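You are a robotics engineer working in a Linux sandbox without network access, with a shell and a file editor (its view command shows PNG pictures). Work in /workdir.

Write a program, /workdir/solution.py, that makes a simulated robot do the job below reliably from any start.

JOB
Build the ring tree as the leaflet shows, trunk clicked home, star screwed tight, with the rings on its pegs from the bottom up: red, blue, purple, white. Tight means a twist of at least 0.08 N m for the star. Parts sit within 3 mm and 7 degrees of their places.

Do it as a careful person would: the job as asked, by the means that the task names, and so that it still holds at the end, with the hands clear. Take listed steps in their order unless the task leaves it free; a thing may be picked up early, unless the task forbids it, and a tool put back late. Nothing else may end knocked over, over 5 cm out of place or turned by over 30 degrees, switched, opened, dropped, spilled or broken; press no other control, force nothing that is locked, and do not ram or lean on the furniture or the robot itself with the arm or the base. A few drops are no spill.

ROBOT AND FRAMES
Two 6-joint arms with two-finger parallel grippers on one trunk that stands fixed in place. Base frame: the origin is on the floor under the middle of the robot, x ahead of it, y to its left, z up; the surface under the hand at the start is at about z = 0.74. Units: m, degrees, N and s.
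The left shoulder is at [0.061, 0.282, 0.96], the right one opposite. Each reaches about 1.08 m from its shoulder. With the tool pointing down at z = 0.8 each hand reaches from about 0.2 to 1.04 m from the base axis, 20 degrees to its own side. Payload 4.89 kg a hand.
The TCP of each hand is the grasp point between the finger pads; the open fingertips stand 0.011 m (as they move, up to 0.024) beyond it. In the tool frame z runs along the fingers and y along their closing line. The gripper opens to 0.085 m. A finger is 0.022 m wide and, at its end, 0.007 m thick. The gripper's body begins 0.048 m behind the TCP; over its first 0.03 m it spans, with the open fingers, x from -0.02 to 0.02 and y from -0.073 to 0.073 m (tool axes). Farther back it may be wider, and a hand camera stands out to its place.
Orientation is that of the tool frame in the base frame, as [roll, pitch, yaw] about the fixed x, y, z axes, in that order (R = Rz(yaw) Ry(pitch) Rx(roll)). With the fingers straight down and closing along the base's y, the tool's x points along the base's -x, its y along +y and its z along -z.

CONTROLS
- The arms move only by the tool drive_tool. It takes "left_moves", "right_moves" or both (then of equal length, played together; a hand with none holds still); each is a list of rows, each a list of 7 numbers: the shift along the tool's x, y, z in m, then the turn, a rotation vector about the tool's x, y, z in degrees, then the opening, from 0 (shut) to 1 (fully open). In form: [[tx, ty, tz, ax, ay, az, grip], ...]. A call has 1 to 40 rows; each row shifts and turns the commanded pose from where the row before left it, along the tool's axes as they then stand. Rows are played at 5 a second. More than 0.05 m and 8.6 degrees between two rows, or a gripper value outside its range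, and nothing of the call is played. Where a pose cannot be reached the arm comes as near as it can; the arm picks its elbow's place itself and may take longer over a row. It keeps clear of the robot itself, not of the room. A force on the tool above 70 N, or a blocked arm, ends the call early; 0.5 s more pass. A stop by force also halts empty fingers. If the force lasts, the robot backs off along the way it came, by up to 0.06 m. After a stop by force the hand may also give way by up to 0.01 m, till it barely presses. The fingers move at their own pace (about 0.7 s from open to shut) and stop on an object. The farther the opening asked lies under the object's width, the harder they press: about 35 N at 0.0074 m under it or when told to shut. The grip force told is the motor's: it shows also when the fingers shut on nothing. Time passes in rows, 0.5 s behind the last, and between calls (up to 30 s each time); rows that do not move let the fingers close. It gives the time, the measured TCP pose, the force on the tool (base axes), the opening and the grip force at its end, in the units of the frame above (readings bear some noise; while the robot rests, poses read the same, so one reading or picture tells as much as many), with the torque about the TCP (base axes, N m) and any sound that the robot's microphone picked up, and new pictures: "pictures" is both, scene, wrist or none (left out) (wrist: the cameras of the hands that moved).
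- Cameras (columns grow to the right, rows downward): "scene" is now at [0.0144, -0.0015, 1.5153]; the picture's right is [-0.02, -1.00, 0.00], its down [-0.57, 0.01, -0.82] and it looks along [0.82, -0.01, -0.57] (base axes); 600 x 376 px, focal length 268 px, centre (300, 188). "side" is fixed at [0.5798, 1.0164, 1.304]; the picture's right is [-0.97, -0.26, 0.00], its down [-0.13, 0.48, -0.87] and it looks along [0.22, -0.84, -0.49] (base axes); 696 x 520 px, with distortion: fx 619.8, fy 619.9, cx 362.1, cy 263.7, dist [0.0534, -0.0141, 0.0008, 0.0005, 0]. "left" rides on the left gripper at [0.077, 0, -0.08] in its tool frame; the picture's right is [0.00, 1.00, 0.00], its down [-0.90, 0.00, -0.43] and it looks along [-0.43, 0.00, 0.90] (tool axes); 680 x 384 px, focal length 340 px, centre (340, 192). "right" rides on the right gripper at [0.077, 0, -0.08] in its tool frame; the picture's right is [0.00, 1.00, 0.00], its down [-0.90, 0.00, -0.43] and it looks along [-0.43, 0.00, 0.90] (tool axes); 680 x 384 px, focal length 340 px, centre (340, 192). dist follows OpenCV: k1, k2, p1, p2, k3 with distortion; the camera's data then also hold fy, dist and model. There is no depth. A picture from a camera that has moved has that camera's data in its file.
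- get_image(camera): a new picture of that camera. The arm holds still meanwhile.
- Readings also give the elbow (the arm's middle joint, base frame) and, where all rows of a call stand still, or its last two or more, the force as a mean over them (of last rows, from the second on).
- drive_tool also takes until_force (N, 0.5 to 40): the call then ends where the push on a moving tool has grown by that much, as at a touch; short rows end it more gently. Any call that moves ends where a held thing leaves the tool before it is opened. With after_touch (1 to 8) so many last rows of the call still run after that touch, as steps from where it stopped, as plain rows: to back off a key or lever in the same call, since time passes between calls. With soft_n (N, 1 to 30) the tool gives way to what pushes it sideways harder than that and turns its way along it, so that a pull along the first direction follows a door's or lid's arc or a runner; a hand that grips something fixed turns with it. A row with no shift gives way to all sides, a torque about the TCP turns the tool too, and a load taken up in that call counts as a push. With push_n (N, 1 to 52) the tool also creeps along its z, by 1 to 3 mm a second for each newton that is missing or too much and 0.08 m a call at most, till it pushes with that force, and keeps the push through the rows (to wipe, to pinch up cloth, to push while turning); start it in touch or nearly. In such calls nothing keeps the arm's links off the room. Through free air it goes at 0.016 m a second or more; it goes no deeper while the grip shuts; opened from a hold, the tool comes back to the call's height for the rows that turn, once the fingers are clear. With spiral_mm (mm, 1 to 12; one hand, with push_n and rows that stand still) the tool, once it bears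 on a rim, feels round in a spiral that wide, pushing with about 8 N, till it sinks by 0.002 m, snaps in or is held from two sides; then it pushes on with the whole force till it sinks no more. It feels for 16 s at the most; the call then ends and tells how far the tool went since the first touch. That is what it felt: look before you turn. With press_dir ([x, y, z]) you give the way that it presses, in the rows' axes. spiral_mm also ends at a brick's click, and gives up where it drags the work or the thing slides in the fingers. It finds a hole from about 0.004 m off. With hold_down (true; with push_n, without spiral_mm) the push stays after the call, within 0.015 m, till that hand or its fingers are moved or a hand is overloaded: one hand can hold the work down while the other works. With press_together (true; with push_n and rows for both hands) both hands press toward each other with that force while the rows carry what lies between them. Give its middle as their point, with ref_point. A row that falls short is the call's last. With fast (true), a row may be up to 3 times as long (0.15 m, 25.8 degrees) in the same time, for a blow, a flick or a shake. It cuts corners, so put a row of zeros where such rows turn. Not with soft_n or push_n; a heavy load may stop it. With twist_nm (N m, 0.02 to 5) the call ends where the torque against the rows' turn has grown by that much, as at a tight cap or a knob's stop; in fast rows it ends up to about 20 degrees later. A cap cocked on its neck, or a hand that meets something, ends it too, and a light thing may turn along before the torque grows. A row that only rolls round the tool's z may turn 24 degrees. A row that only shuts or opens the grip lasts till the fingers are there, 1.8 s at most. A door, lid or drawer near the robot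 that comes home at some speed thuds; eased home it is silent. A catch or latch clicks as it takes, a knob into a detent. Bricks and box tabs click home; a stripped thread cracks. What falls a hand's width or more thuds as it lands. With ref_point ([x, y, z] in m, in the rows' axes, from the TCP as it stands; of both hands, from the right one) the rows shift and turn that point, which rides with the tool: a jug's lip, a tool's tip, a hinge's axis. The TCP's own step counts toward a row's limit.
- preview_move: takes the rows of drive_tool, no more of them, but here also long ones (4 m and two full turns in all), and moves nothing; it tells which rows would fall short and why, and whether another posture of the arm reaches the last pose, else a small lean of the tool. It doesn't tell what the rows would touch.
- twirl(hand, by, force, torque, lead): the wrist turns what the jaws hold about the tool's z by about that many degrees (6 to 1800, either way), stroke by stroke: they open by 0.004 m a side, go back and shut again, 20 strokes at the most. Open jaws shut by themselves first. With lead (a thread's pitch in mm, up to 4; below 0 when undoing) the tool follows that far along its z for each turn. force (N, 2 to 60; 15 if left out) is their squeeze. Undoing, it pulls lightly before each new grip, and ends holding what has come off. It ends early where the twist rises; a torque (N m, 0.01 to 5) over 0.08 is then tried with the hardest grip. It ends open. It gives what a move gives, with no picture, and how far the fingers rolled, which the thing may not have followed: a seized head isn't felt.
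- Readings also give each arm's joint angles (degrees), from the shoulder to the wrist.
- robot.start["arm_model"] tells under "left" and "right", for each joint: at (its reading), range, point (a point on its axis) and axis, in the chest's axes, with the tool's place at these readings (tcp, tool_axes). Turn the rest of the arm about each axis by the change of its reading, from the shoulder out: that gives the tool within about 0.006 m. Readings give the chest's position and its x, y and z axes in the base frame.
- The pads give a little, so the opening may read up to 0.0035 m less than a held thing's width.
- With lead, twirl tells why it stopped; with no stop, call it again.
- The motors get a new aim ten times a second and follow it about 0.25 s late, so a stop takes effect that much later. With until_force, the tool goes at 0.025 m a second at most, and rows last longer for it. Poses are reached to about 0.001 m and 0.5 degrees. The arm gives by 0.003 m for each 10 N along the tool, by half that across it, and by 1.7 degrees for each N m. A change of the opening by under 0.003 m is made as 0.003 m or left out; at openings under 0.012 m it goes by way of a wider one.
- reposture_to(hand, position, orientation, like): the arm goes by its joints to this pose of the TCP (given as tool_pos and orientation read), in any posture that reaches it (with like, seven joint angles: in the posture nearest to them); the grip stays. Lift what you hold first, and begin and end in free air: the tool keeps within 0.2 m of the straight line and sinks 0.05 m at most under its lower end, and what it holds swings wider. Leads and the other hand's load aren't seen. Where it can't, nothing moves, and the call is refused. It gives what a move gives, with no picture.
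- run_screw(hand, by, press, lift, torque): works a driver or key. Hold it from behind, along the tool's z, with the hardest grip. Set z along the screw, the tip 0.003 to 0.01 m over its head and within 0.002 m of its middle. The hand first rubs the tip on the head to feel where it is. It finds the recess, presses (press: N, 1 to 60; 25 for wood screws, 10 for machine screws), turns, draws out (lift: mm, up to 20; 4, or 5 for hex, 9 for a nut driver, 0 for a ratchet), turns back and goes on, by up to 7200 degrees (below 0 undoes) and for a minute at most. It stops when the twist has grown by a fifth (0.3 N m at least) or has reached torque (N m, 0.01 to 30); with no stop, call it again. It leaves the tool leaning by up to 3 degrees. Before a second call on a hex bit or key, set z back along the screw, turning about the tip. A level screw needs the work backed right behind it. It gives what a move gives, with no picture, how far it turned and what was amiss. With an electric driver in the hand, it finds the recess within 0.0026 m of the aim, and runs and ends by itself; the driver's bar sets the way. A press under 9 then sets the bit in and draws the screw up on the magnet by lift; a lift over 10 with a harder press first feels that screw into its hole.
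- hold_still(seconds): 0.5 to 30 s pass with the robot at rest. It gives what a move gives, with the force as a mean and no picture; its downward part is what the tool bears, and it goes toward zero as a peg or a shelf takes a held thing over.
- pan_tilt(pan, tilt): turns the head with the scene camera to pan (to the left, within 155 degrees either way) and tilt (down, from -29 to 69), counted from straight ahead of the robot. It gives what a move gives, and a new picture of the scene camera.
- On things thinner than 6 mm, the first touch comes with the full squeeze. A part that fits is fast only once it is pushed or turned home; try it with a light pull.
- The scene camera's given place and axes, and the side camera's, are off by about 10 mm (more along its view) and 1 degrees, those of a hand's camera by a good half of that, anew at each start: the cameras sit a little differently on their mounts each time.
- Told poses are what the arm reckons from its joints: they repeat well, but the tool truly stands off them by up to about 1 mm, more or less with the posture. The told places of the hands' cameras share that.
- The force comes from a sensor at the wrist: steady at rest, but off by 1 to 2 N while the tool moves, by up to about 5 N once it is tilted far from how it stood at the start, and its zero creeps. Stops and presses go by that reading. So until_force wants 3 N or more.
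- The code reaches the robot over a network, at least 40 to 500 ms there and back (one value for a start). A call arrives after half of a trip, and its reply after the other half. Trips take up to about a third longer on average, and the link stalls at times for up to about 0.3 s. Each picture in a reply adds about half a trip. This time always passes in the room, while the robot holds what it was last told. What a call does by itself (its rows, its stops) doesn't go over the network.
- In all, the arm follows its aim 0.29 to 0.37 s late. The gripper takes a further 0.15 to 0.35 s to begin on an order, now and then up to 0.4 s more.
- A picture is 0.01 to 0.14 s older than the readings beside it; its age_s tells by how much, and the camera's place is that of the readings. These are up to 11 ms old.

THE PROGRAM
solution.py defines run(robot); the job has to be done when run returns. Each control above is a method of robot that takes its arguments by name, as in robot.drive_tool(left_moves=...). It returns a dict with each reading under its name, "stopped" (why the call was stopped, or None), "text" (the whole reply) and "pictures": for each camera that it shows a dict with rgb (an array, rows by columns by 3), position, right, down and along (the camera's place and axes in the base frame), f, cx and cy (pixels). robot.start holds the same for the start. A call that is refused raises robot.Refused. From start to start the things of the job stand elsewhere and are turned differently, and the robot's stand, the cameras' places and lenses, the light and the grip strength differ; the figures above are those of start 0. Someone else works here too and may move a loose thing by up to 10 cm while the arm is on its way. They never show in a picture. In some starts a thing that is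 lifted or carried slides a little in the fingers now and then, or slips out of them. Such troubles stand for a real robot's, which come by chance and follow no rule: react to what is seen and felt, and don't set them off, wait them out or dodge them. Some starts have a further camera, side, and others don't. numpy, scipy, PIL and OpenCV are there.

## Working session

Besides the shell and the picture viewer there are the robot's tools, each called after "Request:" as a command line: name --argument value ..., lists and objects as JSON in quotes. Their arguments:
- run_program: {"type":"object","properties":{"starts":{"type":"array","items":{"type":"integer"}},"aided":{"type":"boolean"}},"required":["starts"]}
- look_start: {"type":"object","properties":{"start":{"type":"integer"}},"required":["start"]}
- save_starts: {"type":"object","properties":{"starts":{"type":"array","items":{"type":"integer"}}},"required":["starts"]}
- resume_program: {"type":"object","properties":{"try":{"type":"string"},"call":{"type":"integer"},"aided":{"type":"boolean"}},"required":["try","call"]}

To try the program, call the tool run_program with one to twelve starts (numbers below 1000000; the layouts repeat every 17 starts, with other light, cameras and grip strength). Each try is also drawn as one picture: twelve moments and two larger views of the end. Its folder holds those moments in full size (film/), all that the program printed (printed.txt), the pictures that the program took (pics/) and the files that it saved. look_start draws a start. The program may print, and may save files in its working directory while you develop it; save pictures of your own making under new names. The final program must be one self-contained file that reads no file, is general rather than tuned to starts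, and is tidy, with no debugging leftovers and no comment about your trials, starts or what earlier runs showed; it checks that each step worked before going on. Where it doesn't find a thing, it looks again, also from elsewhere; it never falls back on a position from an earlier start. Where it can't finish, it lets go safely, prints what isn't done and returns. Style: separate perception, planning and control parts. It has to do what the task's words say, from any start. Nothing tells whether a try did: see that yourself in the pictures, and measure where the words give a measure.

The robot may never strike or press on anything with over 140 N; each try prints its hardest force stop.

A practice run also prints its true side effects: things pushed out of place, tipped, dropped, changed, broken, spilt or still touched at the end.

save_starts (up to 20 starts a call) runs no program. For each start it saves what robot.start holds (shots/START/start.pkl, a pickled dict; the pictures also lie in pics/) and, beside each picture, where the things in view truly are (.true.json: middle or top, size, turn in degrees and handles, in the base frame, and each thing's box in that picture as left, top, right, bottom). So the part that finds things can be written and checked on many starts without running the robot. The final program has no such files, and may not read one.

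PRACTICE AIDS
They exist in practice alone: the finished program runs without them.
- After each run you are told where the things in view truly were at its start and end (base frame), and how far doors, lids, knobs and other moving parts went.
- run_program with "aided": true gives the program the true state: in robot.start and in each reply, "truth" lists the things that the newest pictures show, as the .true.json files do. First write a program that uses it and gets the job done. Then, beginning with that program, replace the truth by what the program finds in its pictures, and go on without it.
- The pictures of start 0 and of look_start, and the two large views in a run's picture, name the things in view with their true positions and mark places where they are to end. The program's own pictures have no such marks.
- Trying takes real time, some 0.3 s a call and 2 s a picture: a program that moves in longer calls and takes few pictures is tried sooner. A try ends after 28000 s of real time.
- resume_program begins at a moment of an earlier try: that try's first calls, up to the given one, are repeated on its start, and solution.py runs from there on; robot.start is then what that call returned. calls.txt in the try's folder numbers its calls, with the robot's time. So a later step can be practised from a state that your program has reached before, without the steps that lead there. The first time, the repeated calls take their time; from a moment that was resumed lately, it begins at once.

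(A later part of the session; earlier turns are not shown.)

```bash
cd /workdir && sed -n 1,420p src/p2_perception.py
```

```text
# ======================================================================================
# 2. Perception
# ======================================================================================

FREE = 1.0
FIXED = 1e-5
LEVEL = np.eye(3)[:2]
GOOD_SCORE = 0.42


def resting(kind, pose):
    """How far the fit of a part on the table may stray: along x, y, z (m) and about x, y, z (rad)."""
    return np.array([FREE, FREE, 0.0004, FIXED, FIXED, FIXED if kind in WHEELS and lean(pose) < 1 else FREE])


def ramp(value, low, high):
    return np.clip((value - low) / (high - low), 0, 1)


def sample(image, pixels):
    """Bilinear samples of an image at an array of (column, row) pixels."""
    flat = pixels.reshape(len(pixels), -1, 2).astype(np.float32)
    values = cv2.remap(image, flat, None, cv2.INTER_LINEAR, borderMode=cv2.BORDER_REPLICATE)
    return values.reshape(pixels.shape[:-1] + image.shape[2:])


class View:
    """A picture of a hand's camera, with the tool's pose and opening at that time."""

    carried = ()

    def __init__(self, picture, opening, mount):
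        axes = Rotation.from_matrix(np.c_[picture["right"], picture["down"], picture["along"]]).as_matrix()
        self.tool = make_pose(picture["position"], axes) @ inverse(NOMINAL_MOUNT)
        self.mount = mount
        self.opening = round(opening, 3)
        self.rgb = np.asarray(picture["rgb"])
        self.focal = picture["f"]
        self.centre = np.array([picture["cx"], picture["cy"]]) - 0.5
        self.size = np.array(self.rgb.shape[1::-1])

    @property
    def camera(self):
        return self.tool @ self.mount

    @property
    def riders(self):
        """The hand and what it carries, each as (shape, pose)."""
        return [(hand_shape(self.opening), self.tool), *self.carried]

    def project(self, points):
        local = apply(inverse(self.camera), points)
        return local[..., :2] / np.maximum(local[..., 2:], 1e-3) * self.focal + self.centre

    def rays(self, pixels):
        return np.c_[(pixels - self.centre) / self.focal, np.ones(len(pixels))]

    def on_plane(self, pixels, height):
        """Where the rays through the pixels meet a level plane."""
        camera = self.camera
        rays = self.rays(np.atleast_2d(pixels)) @ camera[:3, :3].T
        return camera[:3, 3] + rays * ((height - camera[2, 3]) / np.minimum(rays[:, 2:], -1e-3))

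    def contains(self, pixels, margin=3):
        return np.all((pixels > margin) & (pixels < self.size - 1 - margin), axis=-1)

    def shows(self, point):
        """Whether a point lies in the picture, near enough to make out a part there."""
        return bool(self.contains(self.project(point))) and np.linalg.norm(point - self.camera[:3, 3]) < 0.65

    @cached_property
    def smooth(self):
        return cv2.GaussianBlur(self.rgb.astype(np.float32), (0, 0), 0.7)

    @cached_property
    def tint(self):
        """Log red/green, log blue/green and brightness, each relative to the white table."""
        logs = np.log(self.smooth + 6)
        chroma = logs[..., [0, 2]] - logs[..., 1:2]
        light = self.smooth.mean(axis=2)
        pale = np.abs(chroma).max(axis=2) < 0.3
        white = pale & (light >= np.percentile(light[pale], 60)) if pale.any() else ~pale
        return np.dstack([chroma - np.median(chroma[white], axis=0), light / np.median(light[white])])

    @cached_property
    def likeness(self):
        """For each paint, how much each pixel looks like it (0 to 1)."""
        red, blue, light = np.moveaxis(self.tint, 2, 0)
        warm = ramp(red, -0.1, 0.05) * ramp(red + 0.5 * blue, 0.65, 0.4)
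        maps = {"green": ramp(-red, 0.11, 0.3) * ramp(blue, 0.2, 0.0),
                "red": ramp(red + 0.5 * blue, 0.45, 0.8),
                "brown": ramp(light, 0.68, 0.48) * ramp(red, 0.9, 0.6) * ramp(red, -0.2, -0.05),
                "wood": warm * ramp(red - blue, 0.2, 0.5),
                "gold": warm * ramp(-blue, 0.15, 0.55),
                "dark": ramp(light, 0.65, 0.4) * ramp(np.abs(red) + np.abs(blue), 0.6, 0.35)}
        return {name: values.astype(np.float32) for name, values in maps.items()}

    def trace(self, pixels, things):
        """Depth, paint and index of the nearest of the (shape, pose) things at each pixel."""
        rays = self.rays(pixels).astype(np.float32)
        low, high = rays[:, :2].min(axis=0), rays[:, :2].max(axis=0)
        depth, paint, index = np.full(len(rays), np.inf), np.full(len(rays), "", "U8"), np.full(len(rays), -1)
        to_camera = inverse(self.camera)
        for number, (shape, pose) in enumerate(things):
            corners = apply(to_camera @ pose, shape.triangles)
            flat = corners[..., :2] / np.maximum(corners[..., 2:], 1e-3)
            normals = np.cross(corners[:, 1] - corners[:, 0], corners[:, 2] - corners[:, 0])
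            offsets = np.sum(normals * corners[:, 0], axis=1)
            keep = np.flatnonzero((offsets < 0) & np.all((flat.max(axis=1) > low) & (flat.min(axis=1) < high), axis=1))
            if not len(keep):
                continue
            inside = np.ones((len(rays), len(keep)), bool)
            for k in range(3):
                inside &= rays @ np.cross(corners[keep, k - 1], corners[keep, k]).T.astype(np.float32) <= 0
            ray, face = np.nonzero(inside)
            face = keep[face]
            reach = offsets[face] / np.minimum(np.sum(rays[ray] * normals[face], axis=1), -1e-15)
            order = [k for k in np.argsort(-reach) if reach[k] < depth[ray[k]]]
            depth[ray[order]], paint[ray[order]], index[ray[order]] = reach[order], shape.paints[face[order]], number
        return depth, paint, index


class Outline:
    """The edges that some rigidly joined pieces should show in a view, and the paints beside them."""

    GAP = 2.0

    def __init__(self, view, pieces, pose, others=(), with_hand=True, most=350):
        self.view, self.pose = view, pose
        eye = apply(inverse(pose), view.camera[:3, 3])
        points, tangents, contours = [], [], []
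        for shape, place in pieces:
            sight = apply(inverse(place), eye) - shape.points
            a, b = np.sum(sight * shape.normal_a, axis=1) > 0, np.sum(sight * shape.normal_b, axis=1) > 0
            shown = (a ^ b) | (a & b & shape.creases)
            points.append(apply(place, shape.points[shown]))
            tangents.append(shape.tangents[shown] @ place[:3, :3].T)
            contours.append((a ^ b)[shown])
        points, tangents, contours = map(np.concatenate, (points, tangents, contours))
        total = len(points)
        keep = np.flatnonzero(view.contains(view.project(apply(pose, points)), 5))
        in_frame = len(keep) / total
        keep = keep[np.linspace(0, len(keep) - 1, min(len(keep), most)).astype(int)]
        self.points, self.contours, self.share = points[keep], contours[keep], 0.0
        self.pixels = view.project(apply(pose, self.points))
        along = view.project(apply(pose, self.points + 1e-4 * tangents[keep])) - self.pixels
        self.normals = along[:, ::-1] * (-1, 1) / np.maximum(np.linalg.norm(along, axis=1, keepdims=True), 1e-9)
        self.paints = np.full((2, len(keep)), "", "U8")
        if len(keep):
            things = [(shape, pose @ place) for shape, place in pieces] + list(others)
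            self._drop_hidden(pose, things + view.riders * with_hand, len(pieces))
            self.share *= in_frame

    def _drop_hidden(self, pose, things, own):
        probes = np.concatenate([self.pixels + step * self.normals for step in (self.GAP, -self.GAP, 0.3, -0.3)])
        depth, paint, index = (values.reshape(4, -1) for values in self.view.trace(probes, things))
        nearer = depth < apply(inverse(self.view.camera) @ pose, self.points)[:, 2] - 0.002
        covered = (nearer[:2] & (index[:2] >= own)).any(axis=0)
        shown = ~covered & ~(nearer[2] & nearer[3])
        self.share = 1 - covered.mean()
        self.paints = paint[:2]
        self.keep(shown)

    def keep(self, chosen):
        self.points, self.pixels, self.normals, self.contours = (
            values[chosen] for values in (self.points, self.pixels, self.normals, self.contours))
        self.paints = self.paints[:, chosen]

    def scores(self, shifts=np.zeros((1, 3)), gap=GAP):
        """How well the paints change across the edges as they should, for each shift of the edges' points."""
        total, count = np.zeros(shifts.shape[-2]), 0
        pixels = self.view.project(apply(self.pose, self.points)[:, None] + shifts)
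        for name, likeness in self.view.likeness.items():
            sides = (self.paints[0] == name).astype(int) - (self.paints[1] == name)
            if sides.any():
                at, step = pixels[sides != 0], (gap * sides[:, None] * self.normals)[sides != 0][:, None]
                total += np.sum(sample(likeness, at + step) - sample(likeness, at - step), axis=0)
                count += np.count_nonzero(sides)
        return total / max(count, 15)

    def best_shift(self, radius, axes=LEVEL):
        """The best shift within the radius along two axes, and its score."""
        best, step = np.zeros(3), min(0.003, max(0.0004, radius / 12))
        for reach, spacing in ((radius, step), (step, step / 4)):
            steps = np.arange(-round(reach / spacing), round(reach / spacing) + 1) * spacing
            shifts = best + np.stack(np.meshgrid(steps, steps), axis=-1).reshape(-1, 2) @ axes
            scores = self.scores(shifts)
            chosen = np.argmax(scores - 0.03 * np.linalg.norm(shifts, axis=1) / radius)
            best = shifts[chosen]
        return best, float(scores[chosen])

    def _agreement(self, lines):
        """For places along each edge's normal, whether the paints change there the way they should."""
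        agreement = np.where(self.paints[0] == self.paints[1], 0.5, 1.0)[:, None] * np.ones(lines.shape[1])
        for name, likeness in self.view.likeness.items():
            sides = (self.paints[0] == name).astype(int) - (self.paints[1] == name)
            if sides.any():
                at, gap = lines[sides != 0], (1.2 * sides[:, None] * self.normals)[sides != 0][:, None]
                agreement[sides != 0] *= 0.05 + ramp(sample(likeness, at + gap) - sample(likeness, at - gap), -0.1, 0.3)
        return agreement

    def match(self, pose, reach):
        """Seeks the sharpest change of colour across each edge: (points, normals, pixels, weights)."""
        view = self.view
        pixels = view.project(apply(pose, self.points))
        if not len(pixels):
            return self.points, self.normals, pixels, np.zeros(0)
        offsets = np.arange(-reach - 1, reach + 1.01, 0.25)
        lines = pixels[:, None] + offsets[:, None] * self.normals[:, None]
        along = self.normals[:, None, ::-1] * (-1, 1)
        colours = sum(sample(view.smooth, lines + k * along) for k in (-1, 0, 1)) / 3
        change = np.linalg.norm(colours[:, 6:] - colours[:, :-6], axis=2)
        offsets = offsets[3:-3]
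        peaks = (change[:, 1:-1] >= change[:, :-2]) & (change[:, 1:-1] > change[:, 2:])
        nearness = np.exp(-0.5 * (offsets[1:-1] / (0.8 * reach)) ** 2)
        agreement = self._agreement(lines[:, 4:-4])
        merit = peaks * change[:, 1:-1] * nearness * agreement
        rows, best = np.arange(len(pixels)), merit.argmax(axis=1) + 1
        before, peak, after = (change[rows, best + k] for k in (-1, 0, 1))
        found = offsets[best] + 0.125 * (before - after) / np.minimum(before - 2 * peak + after, -1e-6)
        weights = peaks.any(axis=1) * ramp(peak, 5, 25) * agreement[rows, best - 1] * np.where(self.contours, 1, 0.3)
        good = weights > 0
        return self.points[good], self.normals[good], (pixels + found[:, None] * self.normals)[good], weights[good]

    def snugness(self):
        """The share of the edges that lie right on a change of colour."""
        points, _, pixels, weights = self.match(self.pose, 2)
        misses = np.linalg.norm(self.view.project(apply(self.pose, points)) - pixels, axis=1)
        return weights @ np.exp(-0.5 * (misses / 0.8) ** 2) / max(10, np.where(self.contours, 1, 0.3).sum())


@dataclass
class Fit:
    pose: np.ndarray
    score: float
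    share: float
    edges: int = 0
    snug: float = 0.0

    @property
    def good(self):
        return self.score >= GOOD_SCORE

    @property
    def merit(self):
        return self.score + self.snug


def alone(kind):
    return [(shape_of(kind), np.eye(4))]


def as_things(parts):
    return [(part.shape, part.pose) for part in parts]


def centre_of(pieces):
    shape, place = pieces[0]
    return apply(place, (shape.low + shape.high) / 2)


def refine(views, pieces, pose, slack, others=(), axes=np.eye(4), reaches=(3, 2, 1.5), prior=None):
    """Moves the pieces until their edges lie on those in the views.

    slack holds the pose near the prior (by default the given pose), along and about the given axes.
    """
    prior = pose if prior is None else prior
    pivot = make_pose(apply(prior, centre_of(pieces)), axes[:3, :3])
    local = inverse(pivot) @ prior
    start = inverse(pivot) @ pose @ inverse(local)
    step = np.r_[start[:3, 3], Rotation.from_matrix(start[:3, :3]).as_rotvec()]
    for stage, reach in enumerate(reaches):
        if stage in (0, len(reaches) - 1):
            outlines = [Outline(view, pieces, pose, others) for view in views]
        matches = [outline.match(pose, reach) for outline in outlines]
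        weights = np.concatenate([match[3] * 60 / max(60, len(match[3])) for match in matches])

        def misses(values):
            moved = pivot @ twist(values) @ local
            return np.concatenate([np.sum((view.project(apply(moved, points)) - pixels) * normals, axis=1)
                                   for view, (points, normals, pixels, _) in zip(views, matches)])

        slopes = np.stack([(misses(step + 1e-5 * axis) - misses(step)) / 1e-5 for axis in np.eye(6)], axis=1)
        stiffness = 0.7 ** 2 / np.minimum(slack, [0.03] * 3 + [0.5] * 3) ** 2
        for _ in range(4):
            errors = misses(step)
            trust = weights / (1 + (errors / (0.35 * reach)) ** 2)
            step -= np.linalg.solve(slopes.T @ (slopes * trust[:, None]) + np.diag(stiffness),
                                    slopes.T @ (trust * errors) + stiffness * step)
        pose = pivot @ twist(step) @ local
    return judge(views, pieces, pose, others)


def judge(views, pieces, pose, others=()):
    """How well the views bear out that the pieces are at this pose."""
    outlines = [Outline(view, pieces, pose, others) for view in views]
    counts = [len(outline.points) + 1e-6 for outline in outlines]
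    score, snug = np.average([(outline.scores()[0], outline.snugness()) for outline in outlines], 0, counts)
    return Fit(pose, score, max(outline.share for outline in outlines), int(max(counts)), snug)


def search(view, pieces, pose, radius, turns=(0,), others=(), axes=LEVEL):
    """The best pose within a radius along two axes, turned about the third by one of the turns."""
    middle, best = apply(pose, centre_of(pieces)), None
    for degrees in sorted(turns, key=abs):
        turned = twist(np.r_[middle, np.cross(*axes) * math.radians(degrees)]) @ shift(*-middle) @ pose
        outline = Outline(view, pieces, turned, others, most=200)
        offset, score = outline.best_shift(radius, axes)
        if best is None or score > best.score + 0.01:
            best = Fit(shift(*offset) @ turned, score, outline.share)
    return best


def locate(view, kind, pose, radius, yaws=(0,), others=()):
    """Finds a part that rests on the table near the given pose."""
    rough = search(view, alone(kind), pose, radius, yaws, others)
    if rough.score < 0.5 * GOOD_SCORE:
        return rough
    return refine([view], alone(kind), rough.pose, resting(kind, pose), others)


def likelier(expected, *rivals):
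    """The expected fit, unless a rival is clearly better."""
    rival = max(rivals, key=lambda fit: fit.snug, default=expected)
    return rival if rival.snug > expected.snug + 0.2 and rival.good else expected


def follow_load(view, kind, pose, others=()):
    """Finds a held part near where it should be; it can slide and turn only between the pads.

    One picture tells its distance poorly, so that is kept unless the part has clearly slid.
    """
    pieces, slack = alone(kind), np.array([0.004, 0.0003, 0.004, 0.003, 0.03, 0.003])
    sight = apply(inverse(view.tool) @ pose, centre_of(pieces)) - view.mount[:3, 3]
    facing = view.tool @ turn("y", math.degrees(math.atan2(sight[0], sight[2])))
    rough = search(view, pieces, pose, 0.012, (0, -4, 4, -9, 9, -15, 15), others, view.tool[:3, [0, 2]].T)
    kept = refine([view], pieces, pose, np.array([0.0002, 0.0001, FIXED, 0.001, 0.002, 0.001]), others, facing)
    slid = [refine([view], pieces, start, slack, others, view.tool, (6, 4, 3, 2, 1.5)) for start in (pose, rough.pose)]
    before, *after = (view.project(apply(fit.pose, shape_of(kind).skin)) for fit in (kept, *slid))
    return likelier(kept, *[fit for fit, pixels in zip(slid, after)
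                            if np.abs(pixels - before)[view.contains(before)].max(initial=0) > 2.5])


def follow_tree(views, tree, others=(), radius=0.015, turns=(0, -3, 3)):
    """Finds the tree within a radius of where it last stood, going by the last view first; gives its base's pose."""
    base = tree[0].pose
    pieces = [(part.shape, inverse(base) @ part.pose) for part in tree]
    slack = np.array([0.0005, 0.0005, 0.0003, FIXED, FIXED, 0.005])
    near = search(views[-1], pieces, base, 0.003, (0,), others, views[-1].camera[:3, :2].T)
    far = search(views[-1], pieces, base, radius, turns, others)
    return likelier(refine(views, pieces, near.pose, slack, others, prior=base),
                    refine(views, pieces, far.pose, 6 * slack, others))


def find_tree(views, tree):
    """Finds the tree in the two views that face it best, even if it was moved some way."""
    middle = tree[0].middle
    views = sorted(views, key=lambda view: unit(middle - view.camera[:3, 3]) @ view.camera[:3, 2])[-2:]
    fit = follow_tree(views, tree)
    return fit if fit.good else follow_tree(views, tree, (), 0.11, range(-42, 43, 6))


def follow_bough(views, bough, others=()):
    """Fits a bough on the tree, within the play that it has on the trunk."""
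    return refine(views, alone(bough.kind), bough.pose, np.array([0.0006, 0.0006, 0.0004, 0.002, 0.002, 0.02]), others)


def presence(view, kind, pose, others=()):
    """How well a view bears out that a part is at this pose, give or take a little."""
    return search(view, alone(kind), pose, 0.0015, (0,), others, view.camera[:3, :2].T).score


# ---- finding loose parts

def blobs(view, paint, height, least_area):
    """Patches of a paint, each as its points on a level plane at that height over the table."""
    mask = cv2.morphologyEx((view.likeness[paint] > 0.5).astype(np.uint8), cv2.MORPH_CLOSE, np.ones((3, 3)))
    count, labels, stats, _ = cv2.connectedComponentsWithStats(mask)
    for label in range(1, count):
        if stats[label, cv2.CC_STAT_AREA] < 8:
            continue
        points = view.on_plane(np.argwhere(labels == label)[:, ::-1].astype(float), TABLE_Z + height)
        sight = np.median(points, axis=0) - view.camera[:3, 3]
        reach = np.linalg.norm(sight)
        if reach < 0.75 and len(points) * (reach / view.focal) ** 2 > least_area and -sight[2] > 0.35 * reach:
            yield points[:, :2]


def spread(points):
    """Middle, bearing, length and width of the smallest rectangle round the points."""
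    middle, (length, width), angle = cv2.minAreaRect(points.astype(np.float32) * 1000)
    if width > length:
        length, width, angle = width, length, angle + 90
    return np.array(middle) / 1000, angle, length / 1000, width / 1000


def guesses(view, kinds):
    """Guesses at loose parts from patches of colour: (kind, pose, radius, yaws) to search from."""
    for points in blobs(view, "red", 0.042, 1.2e-3) if "base" in kinds else ():
        middle, _, length, _ = spread(points)
        if length < 0.11:
            yield "base", on_table(*middle), 0.012, range(0, 90, 8)
    for points in blobs(view, "green", 0.009, 6e-4):
        middle, angle, length, width = spread(points)
        for kind, true_length in BOUGH_LENGTHS.items():
            if abs(length - true_length) < 0.022 and width < 0.06:
                yaws = range(-40, 41, 8) if kind == "top bough" else (-3, 0, 3)
                yield kind, on_table(*middle, angle), 0.008, yaws
    for points in blobs(view, "wood", 0.012, 2.5e-4):
        middle, angle, length, width = spread(points)
        if 0.19 < length < 0.26 and width < 0.07:
            yield "trunk", on_table(*middle, angle) @ lying("trunk"), 0.015, (-2, 0, 2)
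        elif 0.024 < width and length < 0.11:
            ends = [0] if length < 0.07 else [-0.25 * length, 0.25 * length]
            for along in ends:
                yield "bead", on_table(*middle, angle) @ shift(along), 0.014, (0,)
    for points in blobs(view, "gold", 0.009, 2e-5):
        middle, angle, length, width = spread(points)
```

```bash
cd /workdir && sed -n 420,760p src/p2_perception.py
```

```text
        middle, angle, length, width = spread(points)
        if 0.012 < length < 0.045:
            yield "ring", on_table(*middle), 0.012, (0,)
        elif 0.045 < length < 0.095 and width > 0.033:
            yield "star", on_table(*middle) @ lying("star"), 0.012, range(0, 360, 12)


def overlap(a, b):
    """Whether two parts would have to share their space."""
    if np.linalg.norm(a.middle - b.middle) > 0.25:
        return False
    return any(np.all((inside > first.shape.low + 0.003) & (inside < first.shape.high - 0.003), axis=1).mean() > 0.05
               or np.linalg.norm((first.middle - second.middle)[:2]) < 0.015
               for first, second in ((a, b), (b, a))
               for inside in [apply(inverse(first.pose), second.skin)])


def stud_marks(views, trunk):
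    """How sharply something stands out from the table where the trunk's stud should be."""
    axis = apply(trunk, [(0, 0, TRUNK_LENGTH + along) for along in np.linspace(0.005, 0.01, 4)])
    marks = []
    for view in views:
        across = unit(np.cross(trunk[:3, 2], axis[0] - view.camera[:3, 3]))
        pixels = view.project(axis[:, None] + np.linspace(-0.006, 0.006, 7)[:, None] * across)
        hiding = [(shape_of("bead"), trunk @ shift(z=TRUNK_LENGTH - BEAD_HEIGHT)), *view.riders]
        if view.shows(axis[0]) and view.contains(pixels).all() and view.trace(pixels.reshape(-1, 2), hiding)[2].max() < 0:
            marks.append(np.abs(np.diff(sample(view.tint, pixels)[..., 2], axis=1)).max(axis=1).mean())
    return np.mean(marks) if marks else 0.08


def stud_foremost(views, trunk):
    """A lying trunk's pose, turned end for end if the stud shows at the other end."""
    return max((trunk, trunk @ shift(z=TRUNK_LENGTH) @ turn("x", 180)), key=lambda pose: stud_marks(views, pose))


def sightings(view, kinds, others=()):
    """The loose parts of these kinds that a view shows, best first."""
    found = []
    for kind, pose, radius, yaws in guesses(view, kinds):
        if kind in kinds and not any(part.score > 0.7 and overlap(part, Part(kind, pose)) for part in found):
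            fit = locate(view, kind, pose, radius, yaws, others)
            if fit.good and fit.share > 0.6:
                found.append(Part(kind, fit.pose, fit.score * fit.share))
    return sorted(found, key=lambda part: -part.score)


def confirm(views, part, others=()):
    """Fits a loose part to all the views that should show it, and scores it by them."""
    showing = [view for view in views if view.shows(part.middle)
               and Outline(view, alone(part.kind), part.pose, others, most=60).share > 0.55]
    if not showing:
        return replace(part, score=0.7 * part.score)
    pose = refine(showing, alone(part.kind), part.pose, resting(part.kind, part.pose), others).pose
    if part.kind == "trunk":
        pose = stud_foremost(views, pose)
    scores = [Outline(view, alone(part.kind), pose, others, most=160).best_shift(0.005)[1] for view in showing]
    return replace(part, pose=pose, score=np.mean(scores) * (1 - 0.3 / len(showing)))


def find_parts(views, wanted, others=(), known=()):
    """The parts resting in their usual way that the views agree on; wanted tells how many there are of each kind."""
    candidates, found = [], []
    seen = [part for view in views for part in sightings(view, wanted, others)]
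    for part in sorted(seen, key=lambda part: -part.score):
        if not any(part.kind == other.kind and distance(part.pose, other.pose) < 0.008 for other in candidates):
            candidates.append(part)
    confirmed = [confirm(views, part, others) for part in candidates]
    for part in sorted(confirmed, key=lambda part: (part.kind == "ring", -part.score)):
        room = sum(other.kind == part.kind for other in found) < wanted[part.kind]
        if room and part.score > 0.7 * GOOD_SCORE and not any(overlap(part, other) for other in [*found, *known]):
            found.append(part)
    return found


def band_votes(view, pose, others=()):
    """How many pixels of a ring's band speak for each of the ring colours."""
    around = circle(48)
    facing = around @ apply(inverse(pose), view.camera[:3, 3])[:2]
    around = around[facing > 0.5 * facing.max()]
    points = np.concatenate([np.c_[0.0117 * around, np.full(len(around), z)] for z in (0.003, 0.0045, 0.006)])
    pixels = view.project(apply(pose, points))
    things = [(shape_of("ring"), pose), *view.riders, *others]
    pixels = pixels[view.contains(pixels)]
    pixels = pixels[view.trace(pixels, things)[1] == "band"] if len(pixels) else pixels
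    if len(pixels) < 6:
        return np.zeros(len(RING_COLOURS))
    tints = sample(np.ascontiguousarray(view.tint[..., :2]), pixels)
    hues = np.degrees(np.arctan2(tints[:, 1], tints[:, 0]))
    strength = np.linalg.norm(tints, axis=1)
    votes = [ramp(strength, 0.15, 0.35) * ramp(np.abs(hues - hue), 38, 22) for hue in (-12, 118, 52)]
    votes.append(ramp(strength, 0.25, 0.12))
    height = np.linalg.norm(np.diff(view.project(apply(pose, [(0, 0, 0), (0, 0, 0.0085)])), axis=0))
    return np.mean(votes, axis=1) * max(0.0, height - 2.5)


def name_colours(rings, colours):
    """Shares the colours out among the rings, as their votes fit best."""
    if rings:
        votes = np.array([ring.colour_votes / (ring.colour_votes.sum() + 1) for ring in rings])
        rows, columns = linear_sum_assignment(-votes[:, [RING_COLOURS.index(colour) for colour in colours]])
        for row, column in zip(rows, columns):
            rings[row].colour = colours[column]


def find_leaflet(views, parts):
    """The frame at the middle of the leaflet's lower edge: the nearest long dark line behind the parts."""
    step = 0.003
    xs = np.arange(np.median([part.middle[0] for part in parts]), 1.25, step)
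    ys = np.arange(*ROOM_Y, 3 * step)
    grid = np.dstack([*np.meshgrid(xs, ys, indexing="ij"), np.full((len(xs), len(ys)), TABLE_Z)])
    lines = np.zeros(grid.shape[:2], np.float32)
    for view in views:
        light, pixels = np.ascontiguousarray(view.tint[..., 2]), view.project(grid)
        grooves = cv2.morphologyEx(light, cv2.MORPH_BLACKHAT, np.ones((7, 1)))
        pale = cv2.erode(light, np.ones((9, 9))) > 0.35
        lines = np.maximum(lines, ramp(sample(grooves * pale, pixels), 0.04, 0.1) * view.contains(pixels))
    lines = cv2.dilate(lines, np.ones((2, 1)))
    along = np.arange(-round(LEAFLET_WIDTH / 6 / step), round(LEAFLET_WIDTH / 6 / step) + 1)
    options = []
    for yaw in range(-20, 21):
        kernel = np.zeros((2 * len(along) + 1, len(along)), np.float32)
        kernel[len(along) - np.round(3 * along * math.tan(math.radians(yaw))).astype(int), along - along[0]] = 1
        scores = cv2.filter2D(lines, -1, kernel / len(along), borderType=cv2.BORDER_CONSTANT)
        options += [(xs[i] - 0.1 * scores[i, j], xs[i], ys[j], yaw) for i, j in np.argwhere(scores > 0.75)]
    return on_table(*min(options)[1:]) if options else None


# ---- finding parts that have fallen, however they lie

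VOXEL = 0.004
LOOKALIKES = {"green": ["green"], "wood": ["wood", "gold", "band", "red"], "gold": ["wood", "gold", "band", "red"]}


def paint_of(kind):
    return "green" if kind in BOUGH_LENGTHS else "wood" if kind in ("trunk", "bead") else "gold"


def is_long(kind):
    return kind == "trunk" or kind in BOUGH_LENGTHS


def silhouette(view, things, paints=None):
    """The pixels on or right beside the (shape, pose) things, or only their faces with those paints."""
    mask = np.zeros(view.rgb.shape[:2], np.uint8)
    for shape, pose in things:
        faces = shape.triangles if paints is None else shape.triangles[np.isin(shape.paints, paints)]
        for corners in np.clip(view.project(apply(pose, faces)), -1e4, 1e4).round().astype(np.int32):
            cv2.fillConvexPoly(mask, corners, 1)
    return cv2.dilate(mask, np.ones((7, 7))) > 0


def evidence(view, paint, things):
    """For each pixel: 1 where a paint shows that no known thing accounts for, -1 where there is surely none, else 0."""
    painted = view.likeness[paint] * (1 - view.likeness["brown"] * silhouette(view, things, ["brown"])) > 0.45
    painted &= ~silhouette(view, things + view.riders, LOOKALIKES[paint] + ["plain", "hand"])
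    painted = cv2.morphologyEx(painted.astype(np.uint8), cv2.MORPH_CLOSE, np.ones((7, 7)))
    _, labels = cv2.connectedComponents(cv2.dilate(painted, np.ones((3, 3))))
    background = np.isin(labels, np.r_[0, labels[0], labels[-1], labels[:, 0], labels[:, -1]])
    return (~background).astype(np.int8) - ((labels == 0) & ~silhouette(view, things + view.riders))


def stray_clouds(views, paint, things, low, high):
    """The clouds of points within a box at which the views agree on something unknown of a paint; the surest first."""
    grid = np.stack(np.meshgrid(*map(np.arange, low, high, [VOXEL] * 3), indexing="ij"), axis=-1)
    points = grid.reshape(-1, 3)
    votes, alive = np.zeros(len(points), int), np.arange(len(points))
    for view in views:
        pixels = view.project(points[alive])
        inside = view.contains(pixels)
        columns, rows = pixels[inside].round().astype(int).T
        verdicts = evidence(view, paint, things)[rows, columns]
        votes[alive[inside]] += np.where(verdicts < 0, -3, verdicts)
        alive = alive[votes[alive] > -5]
    votes = np.where((votes > 1) | (points[:, 2] < TABLE_Z + 0.015), np.maximum(votes, 0), 0).reshape(grid.shape[:3])
    labels, count = ndimage.label(votes, np.ones((3, 3, 3)))
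    weights = ndimage.sum_labels(votes ** 3, labels, np.arange(1, count + 1))
    return [grid[(labels == label) & (2 * votes >= votes[labels == label].max())] for label in 1 + np.argsort(-weights)[:6]]


def axis_through(cloud):
    """The middle, direction and length of the longest straight bar that most of a cloud of points lies in."""
    ends = cloud[np.random.default_rng(0).integers(len(cloud), size=(200, 2))] + [(0, 0, 0), (1e-4, 0, 0)]
    bar = max((cloud[np.linalg.norm(np.cross(cloud - a, unit(b - a)), axis=1) < 0.016] for a, b in ends), key=len)
    middle = bar.mean(axis=0)
    axis = np.linalg.eigh((bar - middle).T @ (bar - middle))[1][:, -1]
    first, last = np.percentile((bar - middle) @ axis, (0.5, 99.5))
    return middle + axis * (first + last) / 2, axis, last - first


def ways_to_lie(kind, cloud):
    """Poses in which a part might fill a cloud of points."""
    if is_long(kind):
        middle, axis, length = axis_through(cloud)
        spare = abs(np.ptp(shape_of(kind).skin, axis=0).max() - length) / 2
        middles = [middle + along * axis for along in np.linspace(-spare, spare, 1 + 2 * round(spare / 0.03))]
        middles = middles if len(middles) > 1 else [middle]
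        along = turn("z", bearing(axis)) @ turn("y", -math.degrees(math.asin(axis[2])))
        rolls = (0, 45) if kind == "trunk" else (0, 35, -35, 90, -90, 120, -120, 180)
        attitudes = [along @ turn("x", roll) @ lying(kind) for roll in rolls]
    elif kind == "star":
        tilts = [turn("y", tilt) @ turn("z", roll) for tilt, roll in ((0, 0), (99, 90), (76, 0), (70, 55))]
        middles, attitudes = [cloud.mean(axis=0)], [turn("z", yaw) @ tilt for tilt in tilts for yaw in range(0, 360, 30)]
    else:
        tilted = [turn("z", yaw) @ turn("y", tilt) for tilt in (45, 90, 135) for yaw in range(0, 180, 30)]
        middles, attitudes = [cloud.mean(axis=0)], [np.eye(4), *tilted]
    return [shift(*(middle - apply(attitude, centre_of(alone(kind))))) @ attitude
            for middle in middles for attitude in attitudes]


def jiggled(views, kind, pose, others, reaches):
    """Tries ever smaller moves of a part in all directions, and follows those that all views like: (score, pose)."""
    pieces, scatter = alone(kind), np.random.default_rng(0)
    half = (shape_of(kind).high - shape_of(kind).low) / 2
    levers = np.maximum([max(half[1:]), max(half[::2]), max(half[:2])], 0.03)
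    for reach in reaches:
        middle = apply(pose, centre_of(pieces))
        moves = scatter.normal(size=(500, 6)) * reach * scatter.random((500, 1)) ** 0.3
        moves[:, 3:] = (moves[:, 3:] / levers) @ pose[:3, :3].T
        scores = np.zeros(len(moves))
        for view in views:
            outline = Outline(view, pieces, pose, others, most=110)
            shifts = moves[:, :3] + np.cross(moves[:, 3:], (apply(pose, outline.points) - middle)[:, None])
            gap = np.clip(min(reach, 0.35 * half[1]) * view.focal / np.linalg.norm(middle - view.camera[:3, 3]), 2, 8)
            scores += outline.scores(shifts, gap) / len(views)
        best = np.argsort(-scores)[:8]
        pose = shift(*middle) @ twist(moves[best].mean(axis=0)) @ shift(*-middle) @ pose
        pose = raised(pose, max(0.0, TABLE_Z + laid(kind, pose)[2, 3] - pose[2, 3]))
    return scores[best].mean(), pose


def fit_stray(views, kind, cloud, others):
    """The best fit of a part, lying in any way, to the views of a cloud of points."""
    poses = ways_to_lie(kind, cloud)
    for reaches, kept in (((0.009, 0.006), 8), ((0.007, 0.005, 0.003, 0.002, 0.001), 3)):
        results = sorted((jiggled(views, kind, pose, others, reaches) for pose in poses), key=lambda result: -result[0])
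        poses = [pose for _, pose in results[:kept]]
    if kind in WHEELS:
        on_rim = on_table(*cloud.mean(axis=0)[:2]) @ laid(kind, turn("x", 90))
        poses += [search(view, alone(kind), on_rim, 0.015, range(0, 360, 15), others).pose for view in views]
    fits = [refine(views, alone(kind), pose, np.full(6, FREE), others, reaches=(5, 4, 3, 2, 1.5)) for pose in poses]
    best = settled(views, kind, max(fits, key=lambda fit: fit.merit), others)
    return replace(best, pose=stud_foremost(views, best.pose)) if kind == "trunk" else best


def settled(views, kind, fit, others):
    """A fit made to touch the table if it nearly does, and to lie in the usual way unless it clearly doesn't."""
    height = fit.pose[2, 3] - laid(kind, fit.pose)[2, 3] - TABLE_Z
    if height < 0.004:
        slack = np.array([FREE, FREE, 0.0003, 0.01, 0.01, FREE])
        fit = refine(views, alone(kind), fit.pose, slack, others, prior=raised(fit.pose, -height))
    frame = min((fit.pose @ twin @ inverse(lying(kind)) for twin in symmetries(kind, flipped=True)), key=lean)
    if height > 0.004 or lean(frame) > 12:
        return fit
    usual = on_table(*frame[:2, 3], bearing(frame[:3, 0])) @ lying(kind)
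    return likelier(refine(views, alone(kind), usual, resting(kind, usual), others, reaches=(4, 3, 2, 1.5)), fit)


def identify(views, close, kinds, cloud, others):
    """The part of one of these kinds that some close views show at a cloud of points; or None."""
    fits = {}
    for kind in kinds:
        margin = np.array([0.14, 0.14, 0.05]) if is_long(kind) else 0.015
        low, high = np.maximum(cloud.min(axis=0) - margin, (0, -1, TABLE_Z + 0.002)), cloud.max(axis=0) + margin
        clouds = stray_clouds(views, paint_of(kind), others, low, high)[:3 if is_long(kind) else 1] or [cloud]
        fits[kind] = fit_stray(close, kind, np.concatenate(clouds), others)
    kind, fit = max(fits.items(), key=lambda entry: entry[1].merit)
    sure = fit.merit > 0.75 and min(fit.score, fit.snug) > 0.28 and fit.share > 0.4
    return Part(kind, fit.pose, fit.score) if sure else None


# ---- calibration of a hand's camera

@cache
def pad_shape(side):
    """The end of an open finger, with its rounded corners."""
    tip, corner = fingertip(FULL_OPENING) - 0.0003, 0.005
    arc = circle(24)[:7] * corner + (PAD_HALF_WIDTH - corner, tip - corner)
    section = np.vstack([arc, arc[::-1] * (-1, 1), [(-PAD_HALF_WIDTH, tip - 0.03), (PAD_HALF_WIDTH, tip - 0.03)]])
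    low, high = sorted((side * FULL_OPENING / 2, side * (FULL_OPENING / 2 + 0.006)))
    return Shape(loft(section, [(0, low), (1, low), (1, high), (0, high)], "dark", turn("x", 90)))


def pad_outline(view, side):
    """The edges at the tip and round the inner face of an open finger, which stand free in the picture."""
    outline = Outline(view, [(pad_shape(side), np.eye(4))], view.tool, with_hand=False)
    behind_tip = fingertip(FULL_OPENING) - outline.points[:, 2]
    inner_face = np.abs(outline.points[:, 1]) < FULL_OPENING / 2 + 1e-4
    outline.keep(outline.contours & (behind_tip < 0.022) & (inner_face | (behind_tip < 0.004)))
    return outline


def fit_mount(views, pad_matches, base_matches=(), base=np.eye(4), scale=1.0):
    """Sets the views' mount, and finds the base's pose, so that all matched edges agree."""
    start = views[0].mount

    def misses(values):
        errors = [np.r_[values[:3] / 0.02, values[3:6] / 0.01, values[6:] / 0.1] * 0.3]
        for matches, on_hand in ((base_matches, False), (pad_matches, True)):
            for view, (points, normals, pixels, weights) in matches:
                view.mount = start @ twist(values[:6])
                pose = view.tool if on_hand else base @ shift(*values[6:9]) @ turn("z", math.degrees(values[9]))
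                errors.append(np.sum((view.project(apply(pose, points)) - pixels) * normals, axis=1) * np.sqrt(weights))
        return np.concatenate(errors)

    best = least_squares(misses, np.zeros(10), loss="cauchy", f_scale=scale, x_scale="jac", max_nfev=25).x
    for view in views:
        view.mount = start @ twist(best[:6])
    return base @ shift(*best[6:9]) @ turn("z", math.degrees(best[9]))


def match_pads(views, reach):
    return [(view, pad_outline(view, side).match(view.tool, reach)) for view in views for side in (1, -1)]


def calibrate_on_fingers(views):
    """Roughly places the camera on the hand, from where the open fingers show."""
    matches = []
    for view, side in itertools.product(views, (1, -1)):
        outline = pad_outline(view, side)
        offset, score = outline.best_shift(0.014, view.camera[:3, :2].T)
        if score > GOOD_SCORE:
            pixels = view.project(apply(view.tool, outline.points) + offset)
            matches.append((view, (outline.points, outline.normals, pixels, score)))
    fit_mount(views, matches, scale=3.0)
    for reach in (4, 2):
        fit_mount(views, match_pads(views, reach), scale=reach / 3)
    return views[0].mount


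def calibrate_on_base(views, base_poses):
    """Places the camera on the hand from views of the base, given its pose in each; also returns the base's fit."""
    base, matches = base_poses[0], []
    for view, pose in zip(views, base_poses):
        pose = min((pose @ twin for twin in symmetries("base")), key=lambda other: angle_between(base, other))
        matches.append((view, Outline(view, alone("base"), pose).match(pose, 3)))
    for reach in (4, 2, 1.5):
        base = fit_mount(views, match_pads(views, reach), matches, base, reach / 3)
        matches = [(view, Outline(view, alone("base"), base).match(base, reach)) for view in views]
    return views[0].mount, judge(views, alone("base"), base)
```

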